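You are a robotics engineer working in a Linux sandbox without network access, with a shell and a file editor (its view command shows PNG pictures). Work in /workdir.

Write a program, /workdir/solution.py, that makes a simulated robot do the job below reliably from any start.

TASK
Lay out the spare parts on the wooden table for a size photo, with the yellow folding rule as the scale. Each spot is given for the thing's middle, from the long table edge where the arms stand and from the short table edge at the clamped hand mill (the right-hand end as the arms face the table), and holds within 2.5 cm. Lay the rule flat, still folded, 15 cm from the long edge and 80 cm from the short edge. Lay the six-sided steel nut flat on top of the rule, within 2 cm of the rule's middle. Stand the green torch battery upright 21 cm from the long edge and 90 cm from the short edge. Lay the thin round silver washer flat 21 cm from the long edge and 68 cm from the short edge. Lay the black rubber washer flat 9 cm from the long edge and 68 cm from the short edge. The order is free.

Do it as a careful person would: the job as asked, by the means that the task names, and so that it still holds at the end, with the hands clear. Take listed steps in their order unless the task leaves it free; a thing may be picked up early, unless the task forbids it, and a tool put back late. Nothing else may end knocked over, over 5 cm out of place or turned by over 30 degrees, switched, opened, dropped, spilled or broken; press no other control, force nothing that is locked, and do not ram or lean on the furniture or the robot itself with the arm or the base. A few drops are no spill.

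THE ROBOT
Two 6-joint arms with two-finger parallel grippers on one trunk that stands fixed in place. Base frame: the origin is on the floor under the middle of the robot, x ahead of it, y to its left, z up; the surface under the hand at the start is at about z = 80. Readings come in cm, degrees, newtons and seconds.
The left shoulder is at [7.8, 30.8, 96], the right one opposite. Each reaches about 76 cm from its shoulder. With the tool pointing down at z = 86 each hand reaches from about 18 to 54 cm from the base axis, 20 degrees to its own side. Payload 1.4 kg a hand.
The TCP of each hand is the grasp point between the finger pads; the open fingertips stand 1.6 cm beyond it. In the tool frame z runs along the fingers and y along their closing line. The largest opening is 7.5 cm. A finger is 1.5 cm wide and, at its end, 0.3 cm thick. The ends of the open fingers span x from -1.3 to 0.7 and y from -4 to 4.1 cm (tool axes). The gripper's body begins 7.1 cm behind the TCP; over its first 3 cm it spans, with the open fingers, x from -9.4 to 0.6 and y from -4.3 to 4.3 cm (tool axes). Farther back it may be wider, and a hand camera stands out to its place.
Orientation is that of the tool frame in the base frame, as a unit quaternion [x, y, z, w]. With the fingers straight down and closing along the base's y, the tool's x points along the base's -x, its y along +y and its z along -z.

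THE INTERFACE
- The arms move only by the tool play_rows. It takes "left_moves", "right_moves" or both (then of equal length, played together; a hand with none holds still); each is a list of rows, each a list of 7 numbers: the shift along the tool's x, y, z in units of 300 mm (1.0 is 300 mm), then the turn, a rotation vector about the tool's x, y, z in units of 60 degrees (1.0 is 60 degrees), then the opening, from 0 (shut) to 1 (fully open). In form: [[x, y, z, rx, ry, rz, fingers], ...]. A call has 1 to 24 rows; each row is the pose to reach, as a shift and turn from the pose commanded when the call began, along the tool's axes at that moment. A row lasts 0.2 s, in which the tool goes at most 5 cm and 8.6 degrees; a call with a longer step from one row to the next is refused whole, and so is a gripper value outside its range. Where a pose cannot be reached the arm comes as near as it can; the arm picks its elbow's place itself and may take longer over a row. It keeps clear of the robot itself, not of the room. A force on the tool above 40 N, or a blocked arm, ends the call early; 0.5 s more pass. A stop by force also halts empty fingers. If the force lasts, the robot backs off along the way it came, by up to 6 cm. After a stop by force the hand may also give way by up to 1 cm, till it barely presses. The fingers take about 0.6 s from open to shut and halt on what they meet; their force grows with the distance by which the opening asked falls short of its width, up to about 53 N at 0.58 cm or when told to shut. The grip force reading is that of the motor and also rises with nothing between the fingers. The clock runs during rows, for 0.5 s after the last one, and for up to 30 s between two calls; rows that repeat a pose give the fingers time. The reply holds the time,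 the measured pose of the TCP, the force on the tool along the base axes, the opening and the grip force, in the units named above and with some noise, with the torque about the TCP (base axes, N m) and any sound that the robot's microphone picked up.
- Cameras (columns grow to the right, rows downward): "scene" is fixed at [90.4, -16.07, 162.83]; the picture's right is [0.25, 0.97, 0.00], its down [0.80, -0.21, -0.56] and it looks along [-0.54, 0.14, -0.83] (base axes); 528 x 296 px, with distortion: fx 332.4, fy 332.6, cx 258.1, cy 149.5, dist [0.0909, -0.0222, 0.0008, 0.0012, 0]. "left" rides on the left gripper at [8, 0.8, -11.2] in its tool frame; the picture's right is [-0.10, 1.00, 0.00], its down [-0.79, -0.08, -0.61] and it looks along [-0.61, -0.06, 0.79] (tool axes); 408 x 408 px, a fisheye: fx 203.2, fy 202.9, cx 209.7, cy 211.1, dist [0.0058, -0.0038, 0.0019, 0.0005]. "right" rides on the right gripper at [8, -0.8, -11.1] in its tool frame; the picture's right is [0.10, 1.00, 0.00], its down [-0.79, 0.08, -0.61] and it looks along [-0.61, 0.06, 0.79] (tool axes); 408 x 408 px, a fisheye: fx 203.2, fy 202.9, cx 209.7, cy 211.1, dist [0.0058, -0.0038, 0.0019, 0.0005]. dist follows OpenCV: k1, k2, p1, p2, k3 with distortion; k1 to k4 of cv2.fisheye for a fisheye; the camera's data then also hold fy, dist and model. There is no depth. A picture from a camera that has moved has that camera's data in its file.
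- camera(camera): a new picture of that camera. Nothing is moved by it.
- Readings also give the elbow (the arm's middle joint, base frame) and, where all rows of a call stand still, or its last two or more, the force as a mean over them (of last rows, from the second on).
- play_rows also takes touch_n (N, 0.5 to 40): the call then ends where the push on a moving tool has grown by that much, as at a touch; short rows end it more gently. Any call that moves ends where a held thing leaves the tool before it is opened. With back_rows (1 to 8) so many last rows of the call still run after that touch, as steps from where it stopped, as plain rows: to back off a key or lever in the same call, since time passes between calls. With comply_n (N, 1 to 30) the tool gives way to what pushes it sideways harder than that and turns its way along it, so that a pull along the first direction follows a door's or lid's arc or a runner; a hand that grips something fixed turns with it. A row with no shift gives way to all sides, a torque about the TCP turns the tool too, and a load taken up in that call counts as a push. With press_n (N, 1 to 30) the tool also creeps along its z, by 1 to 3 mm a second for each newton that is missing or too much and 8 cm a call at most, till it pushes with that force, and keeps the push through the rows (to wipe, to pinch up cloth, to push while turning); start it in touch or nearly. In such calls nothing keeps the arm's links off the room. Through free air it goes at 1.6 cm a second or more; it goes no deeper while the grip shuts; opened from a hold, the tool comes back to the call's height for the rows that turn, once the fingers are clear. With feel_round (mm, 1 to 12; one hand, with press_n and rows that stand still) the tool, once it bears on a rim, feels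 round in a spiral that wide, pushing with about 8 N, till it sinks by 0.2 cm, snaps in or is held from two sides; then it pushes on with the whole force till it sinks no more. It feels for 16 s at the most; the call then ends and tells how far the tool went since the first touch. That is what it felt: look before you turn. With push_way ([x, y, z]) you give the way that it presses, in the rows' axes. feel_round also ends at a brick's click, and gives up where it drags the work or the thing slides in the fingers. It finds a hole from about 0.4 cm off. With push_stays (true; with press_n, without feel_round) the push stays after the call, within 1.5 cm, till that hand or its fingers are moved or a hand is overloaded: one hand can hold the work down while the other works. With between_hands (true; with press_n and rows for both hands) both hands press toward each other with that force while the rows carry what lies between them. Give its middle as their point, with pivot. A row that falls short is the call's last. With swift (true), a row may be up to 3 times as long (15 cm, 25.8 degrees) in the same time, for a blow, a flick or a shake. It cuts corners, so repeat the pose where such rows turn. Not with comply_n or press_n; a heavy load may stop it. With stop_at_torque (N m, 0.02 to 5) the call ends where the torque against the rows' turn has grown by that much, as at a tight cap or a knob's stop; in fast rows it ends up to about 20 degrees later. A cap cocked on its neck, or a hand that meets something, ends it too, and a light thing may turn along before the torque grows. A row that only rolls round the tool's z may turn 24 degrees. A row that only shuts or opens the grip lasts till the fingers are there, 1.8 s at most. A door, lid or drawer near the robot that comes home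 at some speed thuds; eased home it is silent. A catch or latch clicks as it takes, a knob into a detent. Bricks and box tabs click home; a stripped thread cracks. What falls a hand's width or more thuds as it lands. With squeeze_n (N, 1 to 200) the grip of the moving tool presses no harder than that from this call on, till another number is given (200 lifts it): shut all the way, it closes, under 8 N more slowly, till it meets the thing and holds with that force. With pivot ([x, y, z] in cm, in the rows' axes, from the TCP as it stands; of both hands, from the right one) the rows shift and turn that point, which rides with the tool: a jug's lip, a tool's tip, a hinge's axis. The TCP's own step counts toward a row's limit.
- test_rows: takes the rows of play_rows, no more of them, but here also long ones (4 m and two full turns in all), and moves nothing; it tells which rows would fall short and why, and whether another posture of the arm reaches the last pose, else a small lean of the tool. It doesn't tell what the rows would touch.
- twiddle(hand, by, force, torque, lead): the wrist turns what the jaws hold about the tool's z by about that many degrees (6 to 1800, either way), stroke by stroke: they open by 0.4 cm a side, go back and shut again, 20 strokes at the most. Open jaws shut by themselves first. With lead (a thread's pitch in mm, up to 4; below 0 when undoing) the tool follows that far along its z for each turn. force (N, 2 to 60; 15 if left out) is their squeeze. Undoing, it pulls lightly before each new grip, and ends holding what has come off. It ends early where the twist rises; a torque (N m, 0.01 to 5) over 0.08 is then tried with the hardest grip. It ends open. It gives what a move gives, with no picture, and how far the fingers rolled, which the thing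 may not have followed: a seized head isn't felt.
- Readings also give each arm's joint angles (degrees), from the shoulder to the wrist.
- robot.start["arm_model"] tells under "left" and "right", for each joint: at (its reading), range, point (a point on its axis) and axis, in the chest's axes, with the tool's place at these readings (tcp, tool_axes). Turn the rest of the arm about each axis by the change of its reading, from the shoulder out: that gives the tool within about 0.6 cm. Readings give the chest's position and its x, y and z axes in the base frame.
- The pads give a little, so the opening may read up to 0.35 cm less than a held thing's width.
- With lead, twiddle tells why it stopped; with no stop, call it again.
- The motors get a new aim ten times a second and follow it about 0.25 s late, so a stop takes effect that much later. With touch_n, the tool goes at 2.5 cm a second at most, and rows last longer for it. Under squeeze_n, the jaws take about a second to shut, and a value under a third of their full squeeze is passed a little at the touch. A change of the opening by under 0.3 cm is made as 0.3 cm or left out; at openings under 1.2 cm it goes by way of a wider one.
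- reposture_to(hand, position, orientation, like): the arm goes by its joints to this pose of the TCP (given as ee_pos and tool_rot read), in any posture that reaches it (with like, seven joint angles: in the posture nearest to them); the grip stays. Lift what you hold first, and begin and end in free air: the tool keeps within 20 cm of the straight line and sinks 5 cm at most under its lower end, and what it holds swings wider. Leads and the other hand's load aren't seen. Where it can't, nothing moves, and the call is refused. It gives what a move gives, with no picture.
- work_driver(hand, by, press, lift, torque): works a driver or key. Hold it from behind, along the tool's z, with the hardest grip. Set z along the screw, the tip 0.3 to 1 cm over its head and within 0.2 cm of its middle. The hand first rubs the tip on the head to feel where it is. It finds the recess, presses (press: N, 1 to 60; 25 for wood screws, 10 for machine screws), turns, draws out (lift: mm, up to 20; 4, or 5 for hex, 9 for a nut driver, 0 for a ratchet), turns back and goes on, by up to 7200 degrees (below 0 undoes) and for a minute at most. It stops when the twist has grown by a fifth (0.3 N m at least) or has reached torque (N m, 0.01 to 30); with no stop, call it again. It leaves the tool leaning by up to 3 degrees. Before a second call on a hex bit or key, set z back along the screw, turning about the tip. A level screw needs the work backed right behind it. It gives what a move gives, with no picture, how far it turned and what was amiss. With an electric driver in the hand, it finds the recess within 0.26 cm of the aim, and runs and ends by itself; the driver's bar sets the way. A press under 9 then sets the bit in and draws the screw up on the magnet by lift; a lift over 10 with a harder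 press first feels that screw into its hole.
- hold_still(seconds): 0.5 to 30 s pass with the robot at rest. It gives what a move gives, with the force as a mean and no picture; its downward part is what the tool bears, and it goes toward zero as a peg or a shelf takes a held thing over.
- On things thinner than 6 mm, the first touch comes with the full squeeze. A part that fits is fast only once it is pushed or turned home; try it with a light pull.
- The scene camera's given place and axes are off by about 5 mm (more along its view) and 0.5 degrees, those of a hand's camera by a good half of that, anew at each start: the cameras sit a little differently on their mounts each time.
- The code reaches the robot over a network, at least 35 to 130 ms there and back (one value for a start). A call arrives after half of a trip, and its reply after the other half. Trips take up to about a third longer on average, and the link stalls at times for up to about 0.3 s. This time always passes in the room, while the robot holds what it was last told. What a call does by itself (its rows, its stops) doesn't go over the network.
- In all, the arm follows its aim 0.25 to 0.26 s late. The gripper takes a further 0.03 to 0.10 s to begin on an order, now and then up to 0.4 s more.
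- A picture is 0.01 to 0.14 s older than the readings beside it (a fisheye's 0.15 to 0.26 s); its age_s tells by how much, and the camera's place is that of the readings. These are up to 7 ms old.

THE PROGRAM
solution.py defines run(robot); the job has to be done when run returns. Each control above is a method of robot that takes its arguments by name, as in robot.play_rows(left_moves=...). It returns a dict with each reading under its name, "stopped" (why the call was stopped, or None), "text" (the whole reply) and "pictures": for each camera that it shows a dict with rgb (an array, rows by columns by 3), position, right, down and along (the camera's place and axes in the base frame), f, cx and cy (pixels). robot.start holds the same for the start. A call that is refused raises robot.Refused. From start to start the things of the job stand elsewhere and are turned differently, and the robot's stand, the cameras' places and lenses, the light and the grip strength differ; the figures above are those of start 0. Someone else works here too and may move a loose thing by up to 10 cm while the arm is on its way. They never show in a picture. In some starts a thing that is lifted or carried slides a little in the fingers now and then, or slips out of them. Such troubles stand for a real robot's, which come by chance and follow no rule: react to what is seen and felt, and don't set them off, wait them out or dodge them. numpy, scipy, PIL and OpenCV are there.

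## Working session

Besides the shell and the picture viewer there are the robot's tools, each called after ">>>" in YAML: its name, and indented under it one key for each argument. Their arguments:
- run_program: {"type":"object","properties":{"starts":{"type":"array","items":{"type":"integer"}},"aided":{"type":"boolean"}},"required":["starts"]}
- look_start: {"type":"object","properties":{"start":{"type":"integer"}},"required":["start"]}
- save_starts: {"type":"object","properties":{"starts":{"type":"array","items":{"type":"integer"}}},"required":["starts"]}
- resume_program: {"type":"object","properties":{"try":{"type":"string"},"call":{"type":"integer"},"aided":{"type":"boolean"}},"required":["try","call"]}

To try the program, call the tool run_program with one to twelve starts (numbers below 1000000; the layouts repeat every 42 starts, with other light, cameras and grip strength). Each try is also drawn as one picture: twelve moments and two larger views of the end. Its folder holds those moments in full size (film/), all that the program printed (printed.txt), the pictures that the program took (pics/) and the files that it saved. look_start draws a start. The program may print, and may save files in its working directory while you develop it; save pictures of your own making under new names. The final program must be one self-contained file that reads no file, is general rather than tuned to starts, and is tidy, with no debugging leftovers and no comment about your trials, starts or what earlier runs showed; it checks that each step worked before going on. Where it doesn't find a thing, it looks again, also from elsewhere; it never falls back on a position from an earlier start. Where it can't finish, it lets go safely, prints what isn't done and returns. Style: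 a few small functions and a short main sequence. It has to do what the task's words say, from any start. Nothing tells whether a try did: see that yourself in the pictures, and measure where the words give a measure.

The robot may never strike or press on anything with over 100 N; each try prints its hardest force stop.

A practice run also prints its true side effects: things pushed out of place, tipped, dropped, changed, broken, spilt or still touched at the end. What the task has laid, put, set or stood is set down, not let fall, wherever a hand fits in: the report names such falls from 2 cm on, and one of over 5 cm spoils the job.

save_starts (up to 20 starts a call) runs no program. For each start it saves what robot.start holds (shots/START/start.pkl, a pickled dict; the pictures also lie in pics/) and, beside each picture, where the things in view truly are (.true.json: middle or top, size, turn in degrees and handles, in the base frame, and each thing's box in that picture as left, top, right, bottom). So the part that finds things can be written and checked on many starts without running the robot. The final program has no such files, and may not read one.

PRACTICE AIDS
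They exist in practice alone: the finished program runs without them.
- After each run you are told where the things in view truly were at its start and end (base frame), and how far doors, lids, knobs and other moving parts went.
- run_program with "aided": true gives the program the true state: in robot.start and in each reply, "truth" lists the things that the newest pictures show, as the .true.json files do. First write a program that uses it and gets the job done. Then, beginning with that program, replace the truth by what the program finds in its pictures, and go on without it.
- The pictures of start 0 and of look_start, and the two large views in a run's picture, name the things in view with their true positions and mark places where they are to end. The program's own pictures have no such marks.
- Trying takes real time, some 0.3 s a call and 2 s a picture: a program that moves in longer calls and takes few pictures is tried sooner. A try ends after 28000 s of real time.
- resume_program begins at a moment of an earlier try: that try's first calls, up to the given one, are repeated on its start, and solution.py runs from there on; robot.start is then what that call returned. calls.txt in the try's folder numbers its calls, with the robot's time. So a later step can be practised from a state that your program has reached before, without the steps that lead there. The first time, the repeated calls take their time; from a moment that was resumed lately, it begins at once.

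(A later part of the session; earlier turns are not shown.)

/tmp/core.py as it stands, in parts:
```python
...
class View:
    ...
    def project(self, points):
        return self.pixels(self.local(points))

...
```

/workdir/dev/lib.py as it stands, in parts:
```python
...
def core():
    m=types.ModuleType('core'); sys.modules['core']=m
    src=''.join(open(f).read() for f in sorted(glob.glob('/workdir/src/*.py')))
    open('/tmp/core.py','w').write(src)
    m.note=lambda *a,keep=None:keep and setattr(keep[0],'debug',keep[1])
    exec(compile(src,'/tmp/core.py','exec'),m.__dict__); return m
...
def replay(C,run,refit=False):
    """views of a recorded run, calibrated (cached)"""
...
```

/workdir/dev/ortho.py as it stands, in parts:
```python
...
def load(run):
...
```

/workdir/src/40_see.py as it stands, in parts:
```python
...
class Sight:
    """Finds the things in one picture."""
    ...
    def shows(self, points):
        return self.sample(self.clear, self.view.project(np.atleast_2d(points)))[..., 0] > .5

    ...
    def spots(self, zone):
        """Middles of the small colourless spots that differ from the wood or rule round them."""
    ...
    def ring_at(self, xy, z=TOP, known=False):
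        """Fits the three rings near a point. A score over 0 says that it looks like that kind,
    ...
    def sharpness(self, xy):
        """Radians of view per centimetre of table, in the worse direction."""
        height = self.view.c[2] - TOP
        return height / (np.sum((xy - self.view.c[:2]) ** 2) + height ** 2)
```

```bash
cd /workdir; cat src/60_plan.py src/70_act.py; cat dev/final.sh dev/build.sh
```

```text
# ---------------------------------------------------------------- planning a move

ROOM = 0.9      # room wanted between the hand or its load and any other thing


@dataclass
class Hold:
    """A pose of the hand round a thing, the room that it leaves, and what is nearest."""
    kind: Kind
    place: Place
    lean: float
    room: float = 0.0
    nearest: Kind = None
    cost: float = 0.0

    def __post_init__(self):
        """The thing is between the fingertips; if they lean, a flat one is at their corners."""
        kind, corner = self.kind, TIP_CORNER * [1, 0, 1]
        self.axes = tool_axes(self.place.yaw, self.lean)
        slope = max(np.sin(np.radians(self.lean)), .01)
        inset = np.clip(.25 * (kind.height - kind.tips) / slope - .2, 0, .55)
        pinch = [-.4, 0, 0] if kind is BATTERY else corner - [inset, 0, 0]
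        self.pos = np.r_[self.place.xy - (self.axes @ pinch)[:2],
                         self.place.z + kind.tips - (self.axes @ corner)[2]]

    def to(self, place):
        return replace(self, place=place)

    def at(self, xy, turn=0.0):
        return self.to(Place(xy, self.place.yaw + turn, self.place.z))

    def under(self, arm):
        """This hold, shifted and turned to where the hand now is."""
        pos, axes = arm.pose()
        hold = self.at(self.place.xy, rot_vector(axes @ self.axes.T)[2])
        return hold.at(hold.place.xy + (pos - hold.pos)[:2])

    def opening(self):
        """Wider than the thing by as much as there is room for."""
        return self.kind.width + self.kind.play + np.clip(2 * (self.room - 1), -.3, 1.2)


def hand_points(opening):
    """Points on the fingers' edges and round the camera, in the tool frame."""
    rails = [np.linspace(FINGER[a], FINGER[b], 9) for a, b in ((0, 5), (1, 4), (2, 6), (2, 7))]
    finger = np.concatenate(rails) + [0, opening / 2, 0]
    camera = [9, 0, -12.3] + 2.8 * np.r_[np.eye(3), -np.eye(3)]
    return np.r_[finger, finger * [1, -1, 1], camera]


def body_points(kind, place):
    """Points round a thing's underside."""
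    outline = footprint(kind, kind.width)[0]
    if kind.length:
        outline = np.r_[outline, outline[::-1] * [.55, 1]]
    return np.c_[outline, np.zeros(len(outline))] @ rot([0, 0, place.yaw]).T + np.r_[place.xy, place.z]


def gaps(points, kind, place):
    """How far the points are beside a thing, and how far above it."""
    return off_axis(kind, place, points) - kind.width * .55, points[:, 2] - place.z - kind.height


def room_round(points, others, waiting=()):
    """The least room between points and other things, and the thing that leaves it.
    Things that are still waiting to be taken need a finger's room more."""
    rooms = [(np.maximum(*gaps(points, kind, place)).min() - 1.2 * (kind in waiting), kind)
             for kind, place in others.items()]
    return min(rooms + [(9.0, None)], key=lambda item: item[0])


def best_hold(table, arm, kind, place, lean, setting):
    """The best reachable pose for taking a thing from a place, or for setting it there."""
    bearing = arm.bearing(place.xy)
    if kind.period and not setting:
        yaws = bearing + wrap(place.yaw + np.arange(0, 180, kind.period) - bearing, 180)
    elif kind is RULE:
        yaws = np.arange(-30, 23, 7.5)
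    else:
        yaws = bearing + np.arange(-90, 91, 15)
    holds, hand = [], hand_points(kind.width + kind.play)
    higher = {k: p for k, p in table.others(kind).items() if p.z + k.height > place.z + .01}
    waiting = [other for other in higher if not table.done(other)]
    for yaw in yaws:
        hold = Hold(kind, Place(place.xy, yaw, place.z), lean)
        rooms = [room_round(hold.pos + hand @ hold.axes.T, higher)]
        if setting:
            rooms.append(room_round(body_points(kind, hold.place), higher, waiting))
        hold.room, hold.nearest = min(rooms, key=lambda item: item[0])
        hold.cost = abs(yaw - bearing) / 60 + 3 * max(0, 1.8 - hold.room) + 10 * (hold.room < ROOM)
        if setting and (kind is RULE or place.z > TOP):
            hold.cost += abs(wrap(yaw - place.yaw, 180)) / 30
        holds.append(hold)
    holds.sort(key=lambda hold: hold.cost)
    return next((hold for hold in holds if arm.reaches(hold.pos + 3 * UP, hold.axes)), None)


def plan_move(table, kind, goal):
    """(arm, hold for taking, hold for setting) with the most room and least lean, or None."""
    start, best, least = table.places[kind], None, np.inf
    for arm in table.arms.values():
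        span = max(np.linalg.norm(place.xy - arm.base) for place in (start, goal))
        for lean in range(10 if kind is BATTERY else 0, 44, 4):
            if lean / 6 > least or span > 49 + .45 * lean:
                continue
            take = best_hold(table, arm, kind, start, lean, False)
            put = take and best_hold(table, arm, kind, goal, lean, True)
            if put and take.cost + put.cost + lean / 6 < least:
                best, least = (arm, take, put), take.cost + put.cost + lean / 6
    return best


def plan_aside(table, kind):
    """A move to a place near by that is clear of the other things and of all their spots."""
    spots = {k: Place(table.corner + k.spot) for k in KINDS if k is not kind and k is not NUT}
    grid = [table.corner + (x, y) for x in range(5, 25, 2) for y in range(50, 118, 2)]
    here, tries = table.places[kind].xy, 0
    for xy in sorted(grid, key=lambda xy: np.linalg.norm(xy - here)):
        points = body_points(kind, Place(xy))
        if (np.linalg.norm(xy - here) > 4 and room_round(points, table.others(kind))[0] > 5.5
                and room_round(points, spots)[0] > 4):
            plan, tries = plan_move(table, kind, Place(xy)), tries + 1
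            if (plan and plan[2].room > ROOM) or tries > 12:
                return plan
    return None


def next_move(table):
    """The first open job that has room, or else the clearing away of what is in its way."""
    def tightest(plan):
        return min(plan[1:], key=lambda hold: hold.room)

    jobs = [kind for kind in KINDS if not table.done(kind) and (kind is not NUT or table.done(RULE))]
    plans = []
    for kind in jobs:
        plan = plan_move(table, kind, table.goal(kind)) or plan_aside(table, kind)
        if plan and tightest(plan).room >= ROOM:
            return plan
        plans += [plan] if plan else []
    plans += [plan_aside(table, kind) for kind in {tightest(plan).nearest for plan in plans}]
    best = max(filter(None, plans), key=lambda plan: tightest(plan).room, default=None)
    if jobs and (best is None or tightest(best).room < .1):
        raise Trouble(f"no hand can get at the {jobs[0].name}")
    return best


def plan_route(table, arm, take, put):
    """The lowest way for a load: the holds that it passes, each with its height over the table."""
    kind, others = take.kind, table.others(take.kind)
    cloud = np.r_[take.pos + hand_points(kind.width) @ take.axes.T, body_points(kind, take.place)]
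    cloud -= np.r_[take.place.xy, take.place.z]

    def points_at(place):
        return cloud @ rot([0, 0, place.yaw - take.place.yaw]).T + np.r_[place.xy, place.z]

    def between(a, b, count):
        keys = np.linspace([*a.xy, a.yaw], [*b.xy, b.yaw], count)
        return [Place(key[:2], key[2]) for key in keys]

    def height_for(a, b):
        points = np.concatenate([points_at(place) for place in between(a, b, 20)])
        at_ends, height = np.r_[points_at(take.place), points_at(put.place)], 0.0
        for other in others.items():
            beside, above = gaps(at_ends, *other)
            margin = np.clip(beside[above < -.05].min(initial=9) - .1, .1, 1.3)
            beside, above = gaps(points, *other)
            height = max(height, -above[beside < margin].min(initial=0))
        return max(height + 1.5, 2.4 * (kind is RULE))    # a rule that slides mustn't be dragged

    middle = (take.place.xy + put.place.xy) / 2
    route, least = [take.place, put.place], height_for(take.place, put.place)
    for radius, way, end in product((4, 8, 12), range(0, 360, 45), (take, put)):
        if least < 3.4:
            break
        via = Place(middle + radius * heading(way), end.place.yaw)
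        height, hold = max(height_for(take.place, via), height_for(via, put.place)), take.to(via)
        if (height < least - .7 and 3 < via.xy[0] - table.corner[0] < 26
                and arm.reaches(hold.pos + height * UP, hold.axes)):
            route, least = [take.place, via, put.place], height
    stops = [Place(take.place.xy, take.place.yaw)]
    for a, b in zip(route, route[1:]):
        stops += between(a, b, int(np.linalg.norm(b.xy - a.xy) / 8) + 2)[1:]
    needs = [height_for(a, b) for a, b in zip(stops, stops[1:])]
    return [(take.to(stop), max(needs[max(i - 1, 0):i + 1])) for i, stop in enumerate(stops)]

# ---------------------------------------------------------------- moving a thing

def lower(arm, hold, last):
    """Comes down gently till it is so far above a pose, or presses on; True if it got there."""
    clear = max(last, 0)
    for above, speed in ((clear + 1.2, 5), (clear + .45, 3), (last, 2), (last, 2)):
        stopped = arm.sink(hold.pos + above * UP, hold.axes, speed)
        short = arm.pose()[0][2] - hold.pos[2]
        note("  lower", above, arm.pose()[0] - hold.pos, "lag", arm.lag, stopped or "")
        if stopped or short > max(above, 0) + 1 or short < last + .17:
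            break
    return short < clear + .4


def approach(table, arm, take):
    """Brings the open hand to just above the thing; returns the exact hold, or None if it is gone."""
    kind = take.kind
    over = (kind.height - kind.tips + 1) * UP
    opening = take.opening() + 2 * table.places[kind].spread
    table.use(arm.side).travel(take.pos + over + 3 * UP, take.axes, opening)
    for last in (False, True):
        if last:
            arm.sink(take.pos + over, take.axes, 6)
        if not table.confirm(kind, Sight(arm.look())):
            table.search(kind)
            return None
        place = table.places[kind]
        turn = wrap(place.yaw - take.place.yaw, kind.period) if kind.period else 0
        if np.linalg.norm(place.xy - take.place.xy) > 1.5 + place.spread or abs(turn) > 20:
            return None
        take = take.at(place.xy, turn)
    return take


def holding(arm, kind):
    return arm.fingers == 0 and kind.width - .55 < arm.opening < kind.width * 1.16 + .1


def pinch(arm, hold):
    """Comes down and grips. Returns how far the hand is off the hold, in its own axes."""
    kind = hold.kind
    if lower(arm, hold, -.5 if not kind.tips else .2 if hold.place.z > TOP else 0):
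        if kind.tips:
            arm.ease()
        arm.grip(0, squeeze_n=kind.squeeze)
    offset = np.maximum(arm.pose()[0] - hold.pos, [-np.inf, -np.inf, 0])
    note("  gripped", arm.opening, arm.pose()[0] - hold.pos)
    return hold.axes.T @ offset * [1, 0, 1]


def let_go(arm, hold, opening):
    arm.ease()
    arm.grip(opening)
    arm.rise(hold.pos[2] + hold.kind.height - hold.kind.tips + 3)


def carry(table, arm, take, put):
    """Lifts the thing and takes it low over the table to above a hold; False if it didn't arrive."""
    (first, height), *route = plan_route(table, arm, take, put)
    stopped = arm.rise(first.pos[2] + height)
    note("  lifted", height, len(route), arm.opening, stopped or "")
    for hold, height in route:
        if stopped or not holding(arm, take.kind):
            return False
        aim = arm.within_reach(hold.pos + height * UP, hold.axes)
        stopped = arm.move(aim, hold.axes, speed=10)
        note("  carried", round(height, 1), arm.opening, arm.pose()[0] - aim, stopped or "")
    return not stopped and holding(arm, take.kind)


def transfer(table, arm, take, put):
    """One attempt to move a thing. Ends with an empty hand and the thing located."""
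    kind = take.kind
    note("TRANSFER", len(table.arms["left"].robot.log), kind.name, arm.side, "take", take.place.xy, round(take.place.yaw), "lean", take.lean, round(take.room, 1), "put", put.place.xy, round(put.place.yaw), round(put.room, 1))
    take = approach(table, arm, take)
    if take is None:
        return
    offset = pinch(arm, take)
    arrived = holding(arm, kind) and carry(table, arm, take, put)
    if arrived and put.place.z > TOP:
        arrived = table.confirm(RULE, Sight(arm.look()), least=.5)
        put = put.at(table.places[RULE].xy)
    if not arrived and holding(arm, kind):
        put = take
        carry(table, arm, take.under(arm), put)
    if holding(arm, kind):
        table.places[kind] = put.place
        put.pos += put.axes @ offset
        lower(arm, put, .2 if put.place.z > TOP else 0)
    else:
        table.places[kind].xy = arm.pose()[0][:2]
    let_go(arm, put, kind.width + kind.play if holding(arm, kind) else take.opening())
    sight = Sight(arm.look())
    for other in (RULE, NUT) if kind is NUT and put.place.z > TOP else (kind,):
        if not table.confirm(other, sight):
            table.search(other)


def square_up(table):
    """If the rule lies at its spot with its legs fanned out, pinches them together."""
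    for _ in range(3):
        rule = table.places[RULE]
        if not (rule.spread and table.done(RULE)):
            return
        note("SQUARE", len(table.arms["left"].robot.log), rule)
        arm = table.use(table.nearest_arm(rule.xy).side)
        yaw = wrap(rule.yaw, 180)
        xy = rule.xy - 4.5 * heading(yaw) * (table.places[NUT].z > TOP)
        holds = (Hold(RULE, Place(xy, yaw), lean) for lean in range(0, 44, 4))
        hold = next((hold for hold in holds if arm.reaches(hold.pos + 3 * UP, hold.axes)), None)
        if hold is None:
            return
        arm.travel(hold.pos + 4 * UP, hold.axes, 7.5)
        pinch(arm, hold)
        let_go(arm, hold, RULE.width + RULE.play)
        if not table.confirm(RULE, Sight(arm.look())):
            table.search(RULE)


def inspect(table):
    """Measures all the things once more, with the hand well above them."""
    unseen = list(KINDS)
    while unseen:
        kind = unseen.pop(0)
        sight = table.look_at(table.places[kind].xy, 5)
        if not table.confirm(kind, sight):
            table.search(kind)
        unseen = [other for other in unseen if sight.sharpness(table.places[other].xy) < .03
                  or not table.confirm(other, sight)]


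def lay_out(table):
    """Moves things till an inspection finds them all in place."""
    if table.corner is None:
        table.survey()
    for kind in KINDS:
        if kind not in table.places:
            table.search(kind)
    for _ in range(25):
        square_up(table)
        move = next_move(table) if table.places[NUT].z == TOP else None
        if move is None:
            inspect(table)
            square_up(table)
            move = next_move(table)
        if move is None:
            return
        transfer(table, *move)


def attempt(robot, step, *arguments):
    """Runs a step up to three times, till it goes through."""
    for _ in range(3):
        try:
            return step(*arguments)
        except (Trouble, robot.Refused) as trouble:
            print("Trouble:", trouble)


def run(robot):
    table = Table(robot)
    attempt(robot, lay_out, table)
    for arm in table.arms.values():
        attempt(robot, arm.park)
    faults = [f"the {kind.name} isn't in place" for kind in KINDS if not table.done(kind)]
    if RULE in table.places and table.places[RULE].spread:
        faults.append("the rule isn't fully folded")
    print("Not done: " + "; ".join(faults) if faults else "All five things are in place.")
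cd /workdir; cat src/*.py | grep -v '^ *note(' > solution.py
cd /workdir; cat src/*.py dev/hooks.py > solution.py
```

```bash
cd /workdir; cat runs/017_start28/notes.txt | head -40; ls runs/017_start28; cat dev/show.py dev/t_rings.py dev/lib.py dev/hooks.py
```

```text
  grain 1.6 687 163
  grain 3.2 640 161
  grain 1.6 692 174
  grain 0.8 711 165
  pick folding rule [(82.0, 9, 45.0, 8.0), (1.0, 2, 66.0, 28.0)]
  pick battery [(54.9, 7, 46.0, 22.0)]
  pick silver washer [(121.0, 9, 40.0, -21.0), (-1.3, 1, 62.0, -19.0), (-1.4, 1, 65.0, -53.0)]
  pick rubber washer [(0.1, 8, 31.0, -17.0), (-1.3, 1, 62.0, -19.0), (-1.3, 1, 50.0, 18.0)]
  pick steel nut [(45.7, 4, 48.0, -38.0), (-0.9, 3, 67.0, -39.0), (-1.4, 1, 64.0, -55.0)]
survey [ 29.97 -87.84] ('folding rule', array([44.65,  8.08])) ('battery', array([46.14, 23.02])) ('silver washer', array([ 39.84, -20.58])) ('steel nut', array([ 48.46, -38.15]))
SEARCH rubber washer [ 38.97 -19.84]
  pick rubber washer [(-2.4, 1, 68.0, -17.0), (-2.5, 1, 62.0, -46.0), (-2.5, 1, 29.0, 11.0)]
  pick rubber washer [(-2.4, 1, 68.0, -17.0), (-2.5, 1, 62.0, -46.0), (-2.5, 1, 29.0, 11.0)]
  pick rubber washer [(-2.4, 1, 68.0, -17.0), (-2.5, 1, 62.0, -46.0), (-2.5, 1, 29.0, 11.0)]
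  pick rubber washer [(-2.4, 1, 68.0, -17.0), (-2.5, 1, 29.0, 11.0), (-3.0, 1, 64.0, 3.0)]
  pick rubber washer [(-2.4, 1, 68.0, -17.0), (-2.5, 1, 29.0, 11.0), (-3.0, 1, 64.0, 3.0)]
  pick rubber washer [(-2.4, 1, 68.0, -17.0), (-2.5, 1, 29.0, 11.0), (-2.7, 1, 66.0, 12.0)]
  pick rubber washer [(-2.4, 1, 68.0, -17.0), (-2.5, 1, 29.0, 11.0), (-2.7, 1, 66.0, 12.0)]
  pick rubber washer [(-2.4, 1, 68.0, -17.0), (-2.5, 1, 29.0, 11.0), (-2.7, 1, 66.0, -7.0)]
  pick rubber washer [(-2.4, 1, 68.0, -17.0), (-2.5, 1, 29.0, 11.0), (-2.7, 1, 66.0, -7.0)]
  pick rubber washer [(-2.4, 1, 68.0, -17.0), (-2.5, 1, 29.0, 11.0), (-2.7, 1, 66.0, -7.0)]
  pick rubber washer [(-1.8, 1, 67.0, -63.0), (-2.4, 1, 68.0, -17.0), (-2.5, 1, 29.0, 11.0)]
  pick rubber washer [(-0.5, 1, 61.0, 32.0), (-1.8, 1, 67.0, -63.0), (-2.4, 1, 68.0, -17.0)]
  pick rubber washer [(-0.5, 1, 61.0, 32.0), (-1.8, 1, 69.0, -7.0), (-1.8, 1, 67.0, -63.0)]
  pick rubber washer [(-1.8, 1, 69.0, -7.0), (-1.8, 1, 67.0, -63.0), (-2.2, 1, 29.0, -12.0)]
  pick rubber washer [(-1.8, 1, 69.0, -7.0), (-1.8, 1, 67.0, -63.0), (-2.2, 1, 29.0, -12.0)]
  pick rubber washer [(-1.8, 1, 69.0, -7.0), (-1.8, 1, 67.0, -63.0), (-2.2, 1, 29.0, -12.0)]
  pick rubber washer [(-1.8, 1, 69.0, -7.0), (-1.8, 1, 67.0, -63.0), (-2.2, 1, 29.0, -12.0)]
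SEARCH rubber washer [ 38.97 -19.84]
  pick rubber washer [(-2.7, 1, 29.0, 11.0), (-2.8, 1, 62.0, -46.0), (-3.0, 1, 68.0, -17.0)]
  pick rubber washer [(-2.7, 1, 29.0, 11.0), (-2.8, 1, 62.0, -46.0), (-3.0, 1, 68.0, -17.0)]
  pick rubber washer [(-2.0, 1, 29.0, 23.0), (-2.7, 1, 29.0, 11.0), (-2.8, 1, 62.0, -46.0)]
  pick rubber washer [(-2.0, 1, 29.0, 23.0), (-2.7, 1, 29.0, 11.0), (-3.0, 1, 68.0, -17.0)]
  pick rubber washer [(-2.0, 1, 29.0, 23.0), (-2.7, 1, 29.0, 11.0), (-3.0, 1, 68.0, -17.0)]
  pick rubber washer [(-2.0, 1, 29.0, 23.0), (-2.7, 1, 29.0, 11.0), (-3.0, 1, 68.0, -17.0)]
  pick rubber washer [(-1.4, 1, 66.0, -59.0), (-2.0, 1, 29.0, 23.0), (-2.7, 1, 29.0, 11.0)]
  pick rubber washer [(-1.4, 1, 66.0, -59.0), (-2.0, 1, 29.0, 23.0), (-2.7, 1, 29.0, 11.0)]
  pick rubber washer [(-1.4, 1, 66.0, -59.0), (-2.0, 1, 29.0, 23.0), (-2.7, 1, 29.0, 11.0)]
  pick rubber washer [(-1.4, 1, 66.0, -59.0), (-2.0, 1, 29.0, 23.0), (-2.7, 1, 29.0, 11.0)]
  pick rubber washer [(-2.0, 1, 29.0, 23.0), (-2.7, 1, 67.0, -63.0), (-2.7, 1, 29.0, 11.0)]
cal.pkl
calls.txt
film
film.png
log.pkl
notes.txt
pics
printed.txt
solution.py
"""show.py RUN SCALE call ids (indices in log.pkl); optional crop=x0,y0,x1,y1"""
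import sys,cv2,pickle,numpy as np
run=sys.argv[1]; sc=float(sys.argv[2]); crop=[a for a in sys.argv[3:] if a.startswith('crop=')]
ids=[int(a) for a in sys.argv[3:] if not a.startswith('crop=')]
log=pickle.load(open(f'/workdir/runs/{run}/log.pkl','rb'))
ims=[]
for i,(n,kw,r) in enumerate(log):
    if n=='camera' and (not ids or i in ids):
        im=r['pictures'][kw['camera']]['rgb'][...,::-1]
        if crop:
            x0,y0,x1,y1=map(int,crop[0][5:].split(',')); im=im[y0:y1,x0:x1]
        im=cv2.resize(im,None,fx=sc,fy=sc,interpolation=cv2.INTER_CUBIC)
        cv2.putText(im,f'{i} {kw["camera"]}',(4,16),0,.5,(255,255,255),1); ims.append(im)
n=max(1,1650//ims[0].shape[1]); ims+=[ims[0]*0]*(-len(ims)%n if len(ims)>n else 0)
cv2.imwrite('/workdir/v/a.png',np.vstack([np.hstack(ims[i:i+n]) for i in range(0,len(ims),n)]))
from lib import *; import time
C=core(); rows=[]; t0=time.time(); n=0; miss=[]
for v in dataset(C,sys.argv[1:]):
    s=C.Sight(v); n+=1
    zone=lambda p:0<p[0]-v.edge_x<42 and 20<p[1]-v.corner[1]<135 and s.sharpness(p)>.012
    S=s.spots(zone); used=set()
    for i,name in enumerate(['RUBBER','STEEL','NUT']):
        k=getattr(C,name); T=v.truth.get(NAMES[name]) or v.known.get(NAMES[name]); c=np.array(T['centre'])
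        top=np.r_[c[:2],c[2]+k.height/2]; flat=C.on_table(top-v.c,v.c,80.5)
        m=[j for j,p in enumerate(S) if np.linalg.norm(p-flat)<1.8]; used|=set(m)
        if (v.run=='008_start22' and v.call>140) or (v.run,v.call)==('008_start12',30): used|=set(range(99)); continue
        if T['tilt']>3 or NAMES[name] not in v.truth or not zone(c[:2]) or not s.shows(top+[[0,0,0],[1,0,0],[-1,0,0],[0,1,0],[0,-1,0]]).all(): continue
        if not m: miss.append((v.run,v.call,name,round(s.sharpness(c[:2]),3))); continue
        z=81.65 if c[2]>81.8 else 80
        p=min((S[j] for j in m),key=lambda p:np.linalg.norm(p-flat)); p=C.on_table(np.r_[p,80.5]-v.c,v.c,z+.5)
        f=s.ring_at(p,z)
        if f: rows.append((v.run,v.call,i if z==80 else 3,s.sharpness(p),*s.debug,*(f[k].xy-c[:2]),*p))
    for j,p in enumerate(S):
        if j not in used and s.ring_at(p): rows.append((v.run,v.call,-1,s.sharpness(p),*s.debug,0,0,*p))
print(n,'views',(time.time()-t0)/n,'s each; missed',miss)
pickle.dump(rows,open('/tmp/rings.pkl','wb'))
a=np.array([r[2:] for r in rows],float); a=np.c_[a[:,:2],a[:,2:7].min(1),a[:,2:]]
print('sharp RING fit warm hole apart cold larger bright hexa dx dy')
for i in (0,1,2,3,-1):
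    for lo,hi in ((.012,.025),(.025,1)):
        b=a[(a[:,0]==i)&(a[:,1]>lo)&(a[:,1]<=hi)]
        if len(b): print(i,lo,len(b)); print(np.percentile(b[:,1:13],[0,5,50,95,100] if i>=0 else [50,90,99,100],axis=0))
import glob,pickle,types,sys,os
import numpy as np
def core():
    m=types.ModuleType('core'); sys.modules['core']=m
    src=''.join(open(f).read() for f in sorted(glob.glob('/workdir/src/*.py')))
    open('/tmp/core.py','w').write(src)
    m.note=lambda *a,keep=None:keep and setattr(keep[0],'debug',keep[1])
    exec(compile(src,'/tmp/core.py','exec'),m.__dict__); return m
np.set_printoptions(suppress=True,precision=2,linewidth=200)
class Fake:
    def __init__(s,start): s.start=start
def replay(C,run,refit=False):
    """views of a recorded run, calibrated (cached)"""
    log=pickle.load(open(f'/workdir/runs/{run}/log.pkl','rb')); st=log[0][2]
    cal=C.Calibration(); arms={s:C.Arm(Fake(st),s,cal) for s in ('left','right')}
    V=[C.View(st['pictures'][s],a) for s,a in arms.items()]
    for v in V: v.truth={t['name']:t for t in st.get('truth',[])}; v.call=0
    for i,(n,kw,r) in enumerate(log[1:],1):
        if n=='camera':
            s=kw['camera']
            if s=='scene': continue
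            v=C.View(r['pictures'][s],arms[s]); v.truth={t['name']:t for t in r.get('truth',[])}; v.call=i; V.append(v)
        elif 'left_ee_pos' in r:
            for a in arms.values(): a.read(r)
    f=f'/workdir/runs/{run}/cal.pkl'
    if os.path.exists(f) and not refit: cal.error,cal.edge_x=pickle.load(open(f,'rb'))
    else:
        cal.edge_x=np.mean([np.median(C.straight(C.edge_points(v,0,np.arange(20,52,.05),v.c[1]+np.arange(-24,25,3.)),0)[:,0]) for v in V[:2]])
        cal.fit(V[:14]); pickle.dump((cal.error,cal.edge_x),open(f,'wb'))
    for v in V: cal.correct(v)
    return cal,V,log
def gtviews(C,run,side):
    st,S=pickle.load(open(f'/workdir/dev/gt_{run}_{side}.pkl','rb')); arm=C.Arm(Fake(st),side,C.Calibration()); V=[]
    for s in S:
        arm.read(s['r']); v=C.View(s['pic'],arm); v.R,v.c=s['R'],s['c']; v.truth={t['name']:t for t in st['truth']}; V.append(v)
    return V
NAMES={'STEEL':'steel washer','RUBBER':'tap washer','NUT':'large nut','RULE':'folding rule','BATTERY':'torch battery'}
def dataset(C,pats):
    for d in sorted(sum([glob.glob(f'/workdir/runs/{a}*') for a in pats],[])):
        if not os.path.exists(d+'/cal.pkl'): continue
        run=d.split('/')[-1]; cal,V,log=replay(C,run)
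        tb=[t for t in log[0][2]['truth'] if t['name']=='work table'][0]['centre']
        known={}
        for v in V:
            v.run=run; v.corner=np.array([tb[0]-42.5,tb[1]-80]); v.edge_x=cal.edge_x
            known.update(v.truth); v.known=dict(known)
        for v in V[::-1]:
            for k,t in known.items(): v.known.setdefault(k,t)
            known.update(v.truth)
            
        yield from V

import pickle as _pk, traceback as _tb
class Rec:
    def __init__(s,robot):
        s._r=robot; s.start=robot.start; s.Refused=robot.Refused; s.log=[('start',{},dict(robot.start))]
    def __getattr__(s,n):
        f=getattr(s._r,n)
        def g(**kw):
            r=f(**kw); s.log.append((n,kw,dict(r))); return r
        return g
_NOTES=open('notes.txt','w')
def note(*a,keep=None):
    if keep: keep[0].debug=keep[1]; return
    print(*a,file=_NOTES,flush=True)
np.set_printoptions(suppress=True,precision=2,linewidth=200)
_run=run
def run(robot):
    rec=Rec(robot)
    try: _run(rec)
    finally: _pk.dump(rec.log,open('log.pkl','wb'))
```

```bash
cd /workdir/dev; cat > /tmp/a.py <<'E'
from lib import *
C=core()
cal,V,log=replay(C,'017_start28')
xy=np.array([31.1,-16.9]); ids=[]
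for v in V[:30]:
    s=C.Sight(v)
    if s.sharpness(xy)>.015 and s.shows(np.r_[xy,80.4])[0]:
        zone=lambda p: np.linalg.norm(p-xy)<2.5
        S=s.spots(zone)
        f=s.ring_at(xy)
        print(v.call, round(s.sharpness(xy),3), v.project(np.r_[xy,80.4]).round(), S, np.array(getattr(s,'debug',[])), f and {k.name[:6]:round(float(p.score),2) for k,p in f.items()})
E
PYTHONPATH=. python /tmp/a.py; python show.py 017_start28 1.3 $(python - <<'E'
import pickle
log=pickle.load(open('/workdir/runs/017_start28/log.pkl','rb'))
print(*[i for i,(n,k,r) in enumerate(log) if n=='camera'][2:8])
E
)
```

```text
Traceback (most recent call last):
  File "/tmp/a.py", line 2, in <module>
    C=core()
  File "/workdir/dev/lib.py", line 8, in core
    exec(compile(src,'/tmp/core.py','exec'),m.__dict__); return m
    ~~~~^^^^^^^^^^^^^^^^^^^^^^^^^^^^^^^^^^^^^^^^^^^^^^^
  File "/tmp/core.py", line 10, in <module>
    import cv2
ModuleNotFoundError: No module named 'cv2'
```

View /workdir/v/a.png

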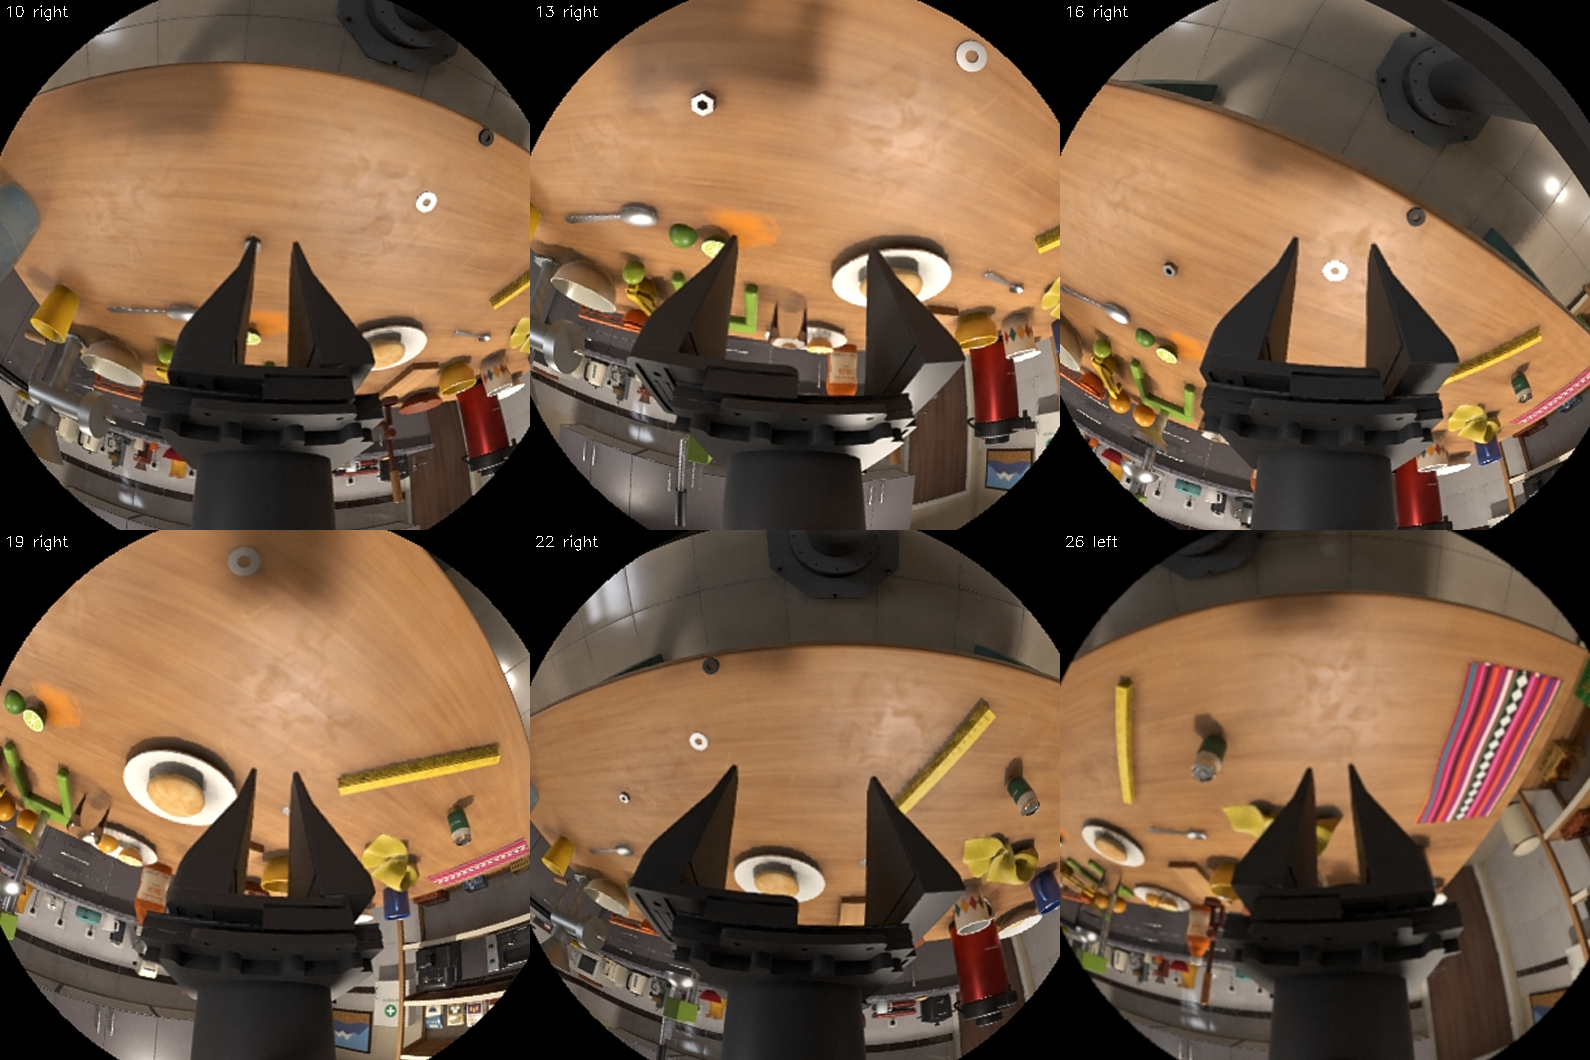

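```bash
cd /workdir/dev; echo $PYTHONPATH; cp /tmp/a.py a_tmp.py; python a_tmp.py
```

```text
0 0.027 [262. 138.] [array([ 30.61, -16.93])] [ 1.2   2.09  0.98  1.5   1.77 -1.84 -1.33 -0.02] {'rubber': 0.02, 'silver': -1.84, 'steel ': -0.02}
4 0.017 [386. 111.] [array([ 30.89, -17.31])] [ 1.3   1.39  1.19  1.04  2.83 -1.14 -2.19 -0.51] {'rubber': 0.51, 'silver': -1.14, 'steel ': -0.51}
10 0.025 [373. 107.] [array([ 30.02, -18.09]), array([ 31.37, -17.04])] [ 1.78  2.5   1.78 -0.15  0.09 -2.14 -1.82 -0.64] {'rubber': -0.15, 'silver': -2.0, 'steel ': -0.64}
16 0.035 [272. 169.] [array([ 30.78, -17.02])] [ 1.19  2.83  0.88  2.06  1.71 -1.79 -1.23 -0.37] {'rubber': 0.37, 'silver': -1.79, 'steel ': -0.37}
22 0.03 [137. 107.] [array([ 31.18, -16.6 ])] [ 1.6   2.52  1.38  1.39  0.79 -1.92 -2.45 -0.4 ] {'rubber': 0.4, 'silver': -1.92, 'steel ': -0.4}
35 0.015 [ 48. 177.] [array([ 30.72, -16.45])] [ 0.96  1.67  0.86  0.85 -0.3  -0.92 -2.45 -0.14] {'rubber': -0.3, 'silver': -0.92, 'steel ': -0.3}
38 0.019 [132. 192.] [array([ 29.84, -16.86])] [ 0.73  0.7   1.18 -0.73  1.02 -0.83 -2.59 -0.23] {'rubber': -0.73, 'silver': -0.83, 'steel ': -0.73}
45 0.043 [272.  79.] [array([ 31.39, -16.88])] [ 1.48  3.17  1.92 -0.09 -0.37 -2.84 -1.48 -0.43] {'rubber': -0.37, 'silver': -2.0, 'steel ': -0.43}
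48 0.042 [283.  65.] [array([ 29.93, -14.95]), array([ 31.13, -17.35])] [ 1.65  3.2   2.22  1.24 -1.04 -2.65 -1.54 -0.3 ] {'rubber': -1.04, 'silver': -2.0, 'steel ': -1.04}
51 0.045 [197.  13.] [array([ 30.7, -16.7])] [ 2.13  3.25  3.47  3.19 -0.35 -3.65 -4.36 -0.25] {'rubber': -0.35, 'silver': -2.0, 'steel ': -0.35}
57 0.03 [363.  70.] [array([ 30.67, -17.02])] [ 1.9   2.94  1.84 -0.07 -0.14 -2.68 -1.92 -0.73] {'rubber': -0.14, 'silver': -2.0, 'steel ': -0.73}
67 0.023 [100. 152.] [array([ 31.01, -17.09])] [ 1.3   2.47  1.41  1.21 -0.56 -1.76 -3.07 -0.48] {'rubber': -0.56, 'silver': -1.76, 'steel ': -0.56}
81 0.015 [ 61. 189.] [array([ 30.7 , -16.38])] [ 0.84  1.4   0.82  0.9  -0.27 -0.82 -2.48 -0.04] {'rubber': -0.27, 'silver': -0.82, 'steel ': -0.27}
```

```bash
cd /workdir/dev; cat edit.py; grep -n "Sight(" ../src/*.py *.py
```

```text
def sub(p,*pairs):
    p='/workdir/src/'+p; s=open(p).read()
    for a,b in pairs:
        assert s.count(a)==1,(p,a,s.count(a))
        s=s.replace(a,b)
    open(p,'w').write(s)
def between(p,a,b,new):
    p='/workdir/src/'+p; s=open(p).read()
    i=s.index(a); j=s.index(b,i) if b else len(s)
    open(p,'w').write(s[:i]+new+s[j:])
../src/50_table.py:40:        return Sight(self.look_from(arm.side, (x - self.corner[0], y, 12, arm.bearing(xy), lean), 7.5))
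../src/50_table.py:82:        sights = [Sight(view) for view in views]
../src/70_act.py:25:        if not table.confirm(kind, Sight(arm.look())):
../src/70_act.py:82:        arrived = table.confirm(RULE, Sight(arm.look()), least=.5)
../src/70_act.py:94:    sight = Sight(arm.look())
../src/70_act.py:117:        if not table.confirm(RULE, Sight(arm.look())):
a_tmp.py:6:    s=C.Sight(v)
t_back.py:19:        x,n=rel(a,b); tot+=x; s=C.Sight(b); row=[]
t_col.py:5:    s=C.Sight(v)
t_conv.py:10:        s=C.Sight(v)
t_crop.py:13:            s=C.Sight(v); m=np.dstack([s.masks['grey'],s.masks['yellow'],s.masks['yellow']|s.masks['grey']]).astype(np.uint8)*200+np.uint8(~s.clear[...,None])*np.uint8([0,50,0])
t_err.py:7:        s=C.Sight(v); row=[]
t_fold.py:7:    s=C.Sight(v); xy=np.array(t['centre'][:2])
t_over.py:12:    s=C.Sight(v)
t_pnp.py:6:    R0,c0=v.R.copy(),v.c.copy(); x=np.zeros(6); s=C.Sight(v); sd=np.full(6,9.)
t_rings.py:4:    s=C.Sight(v); n+=1
t_rule.py:7:    s=C.Sight(v); xy=np.array(t['centre'][:2]); last=C.Place(xy+.2,t['yaw']) if v.call>27 else None
t_see.py:9:        s=C.Sight(v); n+=1
t_size.py:8:        c=np.array(T['centre']); s=s or C.Sight(v)
```

```bash
cd /workdir; cat runs/017_start29/notes.txt | cut -c1-220; cat dev/events.py
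```

```text
  grain 1.6 671 149
  grain 3.2 619 144
  grain 1.6 660 159
  grain 0.8 672 158
  pick folding rule [(93.9, 9, 45.0, 13.0), (0.6, 1, 65.0, 34.0), (-0.2, 1, 69.0, 26.0)]
  pick battery [(59.5, 6, 42.0, 23.0)]
  pick silver washer [(71.1, 9, 39.0, -12.0), (-0.6, 3, 64.0, 6.0), (-1.2, 1, 66.0, -39.0)]
  pick rubber washer [(9.9, 6, 53.0, -23.0), (-0.7, 1, 66.0, -39.0), (-2.6, 1, 60.0, 40.0)]
  pick steel nut [(63.8, 9, 41.0, -15.0), (0.7, 1, 66.0, -39.0), (-0.3, 2, 62.0, 37.0)]
survey [ 30.13 -83.06] ('folding rule', array([44.79, 12.92])) ('battery', array([41.56, 23.82])) ('silver washer', array([ 39.33, -12.43])) ('rubber washer', array([ 52.71, -23.16])) ('steel nut', array([ 41.15, -15.33]
TRANSFER 39 silver washer right take [ 39.33 -12.43] 103 lean 0 1.8 put [ 51.13 -15.06] -27 2.8
confirm 43 silver washer [(array([ 39.39, -12.5 ]), 0, 2.0, 0.0)] [1.85 3.37 3.98 2.94 3.06 2.86 0.43 0.41]
confirm 46 silver washer [(array([ 39.39, -12.57]), 0, 2.0, 0.0)] [ 1.7   3.04  4.21  2.85  3.07  2.9  -3.49  0.34]
  lower 1.2 [-0.2  -0.07  0.82] lag [-0.05  0.21  0.3 ] 
  lower 0.45 [0.04 0.02 0.58] lag [-0.01  0.23  0.43] 
  lower -0.5 [0.07 0.07 0.13] lag [0.06 0.3  0.9 ] 
  lower -0.5 [0.06 0.09 0.11] lag [0.12 0.39 0.9 ] 
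  gripped 2.26 [-0.3  -0.04  0.07]
  lifted 2.4000000000000083 2 2.23 
  carried 2.4 2.23 [-0.09  0.09  0.27] 
  carried 1.5 2.23 [0.01 0.12 0.38] 
  lower 1.2 [0.04 0.12 1.33] lag [0.04 0.12 0.53] 
  lower 0.45 [-0.06  0.08  0.43] lag [-0.03  0.19  0.51] 
  lower 0 [ 0.02 -0.08  0.23] lag [-0.    0.11  0.74] 
  lower 0 [ 0.   -0.06  0.1 ] lag [-0.    0.05  0.84] 
confirm 63 silver washer [(array([ 51.13, -14.93]), 0, 2.0, 0.0)] [1.64 3.41 3.47 2.49 2.56 3.3  1.48 0.29]
TRANSFER 64 folding rule left take [44.79 12.92] -30 lean 16 4.4 put [45.13 -3.06] 0 7.2
confirm 69 folding rule [(array([44.78, 12.74]), 150, 2.28, 0.0)] 
confirm 72 folding rule [(array([44.83, 12.7 ]), 150, 2.47, 0.0)] 
  lower 1.2 [ 0.11 -0.01  1.35] lag [ 0.22 -0.13  0.9 ] 
  lower 0.45 [-0.02 -0.08  0.2 ] lag [ 0.2  -0.21  0.65] 
  lower -0.5 [0.03 0.06 0.1 ] lag [ 0.23 -0.15  0.9 ] 
  lower -0.5 [ 0.01 -0.03  0.07] lag [ 0.24 -0.18  0.9 ] 
  gripped 1.56 [ 0.01 -0.16  0.09]
  lifted 2.4 2 1.56 
  carried 2.4 0.0 [0.09 0.25 0.43] stopped in row 4 (left hand): the held thing left the tool; the commanded pose is now the measured one
confirm 84 folding rule [(array([45.16,  8.59]), 158, 1.66, 0.0)] 
TRANSFER 85 folding rule left take [45.16  8.59] -22 lean 16 8.5 put [45.13 -3.06] 0 7.2
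confirm 89 folding rule [(array([45.16,  8.61]), 158, 2.16, 0.0)] 
confirm 92 folding rule [(array([45.17,  8.62]), 158, 2.55, 0.0)] 
  lower 1.2 [ 0.04 -0.06  1.21] lag [ 0.14 -0.26  0.58] 
  lower 0.45 [ 0.04 -0.06  0.5 ] lag [ 0.18 -0.32  0.63] 
  lower -0.5 [-0.01  0.1   0.13] lag [ 0.18 -0.22  0.9 ] 
  lower -0.5 [-0.06 -0.01  0.1 ] lag [ 0.12 -0.23  0.9 ] 
  gripped 1.56 [ 0.09 -0.05  0.11]
  lifted 2.4 2 1.56 
  carried 2.4 0.0 [0.08 0.07 0.36] stopped in row 3 (left hand): the held thing left the tool; the commanded pose is now the measured one
confirm 104 folding rule [(array([44.93,  3.1 ]), 172, 1.75, 1.26)] 
TRANSFER 105 folding rule right take [44.93  3.1 ] -8 lean 12 9.0 put [45.13 -3.06] 0 7.3
confirm 110 folding rule [(array([45.05,  3.26]), 172, 1.82, 1.06)] 
confirm 113 folding rule [(array([45.08,  3.38]), 172, 1.6, 1.22)] 
  lower 1.2 [-0.04  0.    0.88] lag [0.13 0.17 0.3 ] 
  lower 0.45 [0.1 0.1 0.4] lag [0.23 0.27 0.3 ] 
  lower -0.5 [0.12 0.1  0.3 ] lag [0.35 0.37 0.9 ] 
  lower -0.5 [0.11 0.09 0.29] lag [0.47 0.47 0.9 ] 
  gripped 1.56 [ 0.06 -0.23  0.25]
  lifted 2.4 1 1.56 
  carried 2.4 1.56 [-0.1   0.06 -1.04] 
  lower 1.2 [-0.05  0.12  0.46] lag [-0.05  0.12  0.3 ] 
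  lower 0.45 [0.21 0.16 0.19] lag [0.15 0.28 0.3 ] 
  lower 0 [0.16 0.2  0.03] lag [0.31 0.47 0.33] 
confirm 128 folding rule [(array([45.26, -2.7 ]), -180, 1.95, 0.0)] 
TRANSFER 129 battery left take [41.56 23.82] -10 lean 14 9.0 put [51.13  6.94] -27 4.6
confirm 133 battery [(array([41.61, 23.51]), 0, 0.96, 0.0)] 
confirm 136 battery [(array([41.64, 23.54]), 0, 1.28, 0.0)] 
  lower 1.2 [ 0.04 -0.12  1.02] lag [ 0.21 -0.14  0.58] 
  lower 0.45 [-0.13 -0.03  0.38] lag [ 0.08 -0.17  0.51] 
  lower 0 [-0.02 -0.04 -0.09] lag [ 0.06 -0.2   0.43] 
  gripped 3.17 [-0.01 -0.06 -0.37]
  lifted 1.5 3 3.17 
  carried 1.5 3.17 [-0.29  0.   -0.18] 
  carried 1.5 3.17 [-0.19  0.06 -0.09] 
  carried 1.5 3.17 [-0.27  0.18  0.23] 
  lower 1.2 [-0.03  0.08  1.47] lag [-0.03  0.08  0.67] 
  lower 0.45 [-0.06  0.1   0.22] lag [-0.08  0.18  0.44] 
  lower 0 [-0.14  0.09 -0.24] lag [-0.22  0.27  0.3 ] 
confirm 153 battery [(array([51.18,  7.12]), 0, 1.43, 0.0)] 
TRANSFER 154 steel nut right take [ 41.15 -15.33] 28 lean 4 4.5 put [45.26 -2.7 ] 5 3.7
confirm 158 steel nut [(array([ 41.12, -15.36]), -30, 1.03, 0.0)] [ 1.64  2.79  4.14  2.33  1.01 -3.27 -2.73  0.03]
confirm 161 steel nut [(array([ 41.09, -15.26]), -30, 1.42, 0.0)] [ 1.07  2.31  2.42  2.56  3.06 -2.88 -4.72  0.42]
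  lower 1.2 [-0.06 -0.02  1.18] lag [0.03 0.13 0.3 ] 
  lower 0.45 [0.13 0.12 0.54] lag [0.17 0.25 0.39] 
  lower 0 [ 0.01 -0.   -0.06] lag [0.18 0.24 0.32] 
  gripped 1.82 [ 0.06  0.15 -0.16]
  lifted 1.5 2 1.82 
  carried 3.2 1.82 [-0.05  0.05  0.05] 
  carried 3.2 1.82 [0.15 0.09 0.03] 
confirm 171 folding rule [(array([45.13, -2.66]), 181, 2.18, 0.0), (array([45.14, -2.68]), -179, 2.19, 0.0)] 
  lower 1.4 [0.16 0.16 1.09] lag [0.16 0.16 0.3 ] 
  lower 0.65 [-0.09  0.    0.06] lag [0.07 0.17 0.3 ] 
confirm 178 folding rule [(array([45.16, -2.72]), 180, 1.62, 0.0), (array([45.16, -2.72]), -180, 1.62, 0.0)] 
confirm 178 steel nut [(array([45.17, -2.62]), 0, 0.97, 0.0)] [ 2.25  2.41  5.51  2.54  0.56 -3.58 -3.75 -0.03]
confirm 182 rubber washer [(array([ 52.91, -23.26]), 0, 1.94, 0.0)] [ 2.02  3.18  3.85  3.61  2.22 -3.89 -4.32 -0.94]
confirm 182 silver washer [(array([ 51.3 , -15.03]), 0, 1.69, 0.0)] [1.12 3.77 2.36 1.91 1.09 3.16 5.03 0.31]
confirm 185 folding rule [(array([45.6 , -2.63]), 179, 1.15, 0.0), (array([45.64, -2.71]), -179, 1.23, 0.0)] 
confirm 185 steel nut [(array([45.2 , -2.69]), 2, 0.86, 0.0)] [ 1.21  3.97  2.61  1.6   0.26 -2.    4.99  0.76]
confirm 189 battery [(array([51.06,  7.12]), 0, 0.95, 0.0)] 
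TRANSFER 190 rubber washer right take [ 52.91 -23.26] -22 lean 0 4.1 put [ 39.13 -15.06] 24 5.1
confirm 194 rubber washer [(array([ 52.74, -23.13]), 0, 1.67, 0.0)] [ 1.26  3.24  1.66  2.32  2.57 -3.42 -1.19 -0.67]
confirm 197 rubber washer [(array([ 52.74, -23.07]), 0, 2.0, 0.0)] [ 1.94  3.39  2.79  3.96  2.13 -3.07 -6.42 -1.11]
  lower 1.2 [-0.02  0.01  0.65] lag [0.22 0.06 0.3 ] 
  lower 0.45 [-0.03 -0.06  0.17] lag [0.19 0.   0.3 ] 
  lower -0.5 [-0.02 -0.07  0.09] lag [ 0.17 -0.06  0.89] 
  lower -0.5 [-0.07  0.    0.06] lag [ 0.1  -0.06  0.9 ] 
  gripped 1.63 [-0.06 -0.12  0.06]
  lifted 1.5 2 1.63 
  carried 1.5 1.63 [-0.1  -0.12 -0.78] 
  carried 1.5 1.63 [ 0.09 -0.08 -0.56] 
  lower 1.2 [-0.06 -0.07  0.36] lag [-0.06 -0.07  0.3 ] 
  lower 0.45 [0.16 0.11 0.23] lag [0.1  0.04 0.3 ] 
  lower 0 [0.15 0.14 0.23] lag [0.26 0.18 0.53] 
  lower 0 [0.15 0.11 0.19] lag [0.41 0.29 0.72] 
confirm 214 rubber washer [(array([ 39.2 , -15.02]), 0, 2.0, 0.0)] [ 2.01  3.29  3.24  4.15  4.02 -3.82 -4.66 -1.  ]
confirm 218 rubber washer [(array([ 39.37, -15.12]), 0, 1.6, 0.0)] [ 2.04  2.95  3.33  3.55  2.26 -3.88 -4.67 -0.6 ]
confirm 221 silver washer [(array([ 51.3 , -15.13]), 0, 1.65, 0.0)] [1.72 3.92 2.94 2.17 1.05 3.62 4.94 0.13]
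confirm 221 folding rule [(array([45.62, -2.75]), -180, 1.58, 0.0)] 
confirm 221 steel nut [(array([45.27, -2.79]), 15, 2.0, 0.0)] [ 2.95  3.17  5.77  2.85  3.23 -3.33  1.78  0.09]
confirm 225 battery [(array([51.05,  7.07]), 0, 0.97, 0.0)] 
"""per run: true final errors, slides / losses in the hand, things that moved by themselves"""
import sys,glob,pickle,numpy as np
from scipy.spatial.transform import Rotation as R
np.set_printoptions(suppress=True,precision=1,linewidth=200)
N={'folding rule':(15,80),'torch battery':(21,90),'steel washer':(21,68),'tap washer':(9,68),'large nut':None}
for d in sorted(sum([glob.glob(f'/workdir/runs/{a}*') for a in sys.argv[1:]],[]),key=lambda d:(d.split('_')[0],int(d.split('start')[-1]))):
    log=pickle.load(open(d+'/log.pkl','rb')); ev=[]; last={}; held=None; allt={}
    for i,(n,kw,r) in enumerate(log):
        T={t['name']:t for t in r.get('truth',[])}; allt.update(T)
        if n=='play_rows':
            s='left' if 'left_moves' in kw else 'right'; f=kw[s+'_moves'][-1][6]
            p=np.array(r[s+'_ee_pos']); Q=R.from_quat(r[s+'_tool_rot']).as_matrix()
            if r.get('stopped'): ev.append(f"{i}:STOP {r['stopped'].split(':')[1][:28]}")
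            if f==0:
                near=min((k for k in N if k in T),key=lambda k:np.linalg.norm(np.array(T[k]['centre'])[:2]-p[:2]),default=None)
                if held is None and 'squeeze_n' in kw and near:
                    held=(near,Q.T@(np.array(T[near]['centre'])-p))
                    if r[s+'_opening']<1: ev.append(f'{i}:MISS {near}')
                elif held and held[0] in T:
                    now=Q.T@(np.array(T[held[0]]['centre'])-p); dd=now-held[1]
                    if np.linalg.norm(dd)>.75: ev.append(f"{i}:slide {held[0]} {dd} tilt {T[held[0]]['tilt']} open {r[s+'_opening']}"); held=(held[0],now)
            elif held: last.pop(held[0],None); held=None; T={}
        for k in N:
            if k in T:
                c=np.array(T[k]['centre'])
                if k in last and not(held and held[0]==k) and np.linalg.norm(c-last[k])>.9: ev.append(f"{i}:moved {k} {c-last[k]} tilt {T[k]['tilt']}")
                last[k]=c
    tb=allt['work table']['centre']; corner=np.array([tb[0]-42.5,tb[1]-80])
    err={k:np.linalg.norm(np.array(allt[k]['centre'][:2])-(corner+g if g else np.array(allt['folding rule']['centre'][:2]))) for k,g in N.items()}
    fan=max(abs(t['now']) for k,t in allt.items() if 'rule leg' in k)
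    ok=max(err.values())<2 and fan<3 and allt['large nut']['centre'][2]>81.9 and all(allt[k]['tilt']<4 for k in N)
    print(d.split('/')[-1],len(log),'OK ' if ok else 'BAD',np.array(list(err.values())),'fan',fan,'|',' | '.join(ev))
```

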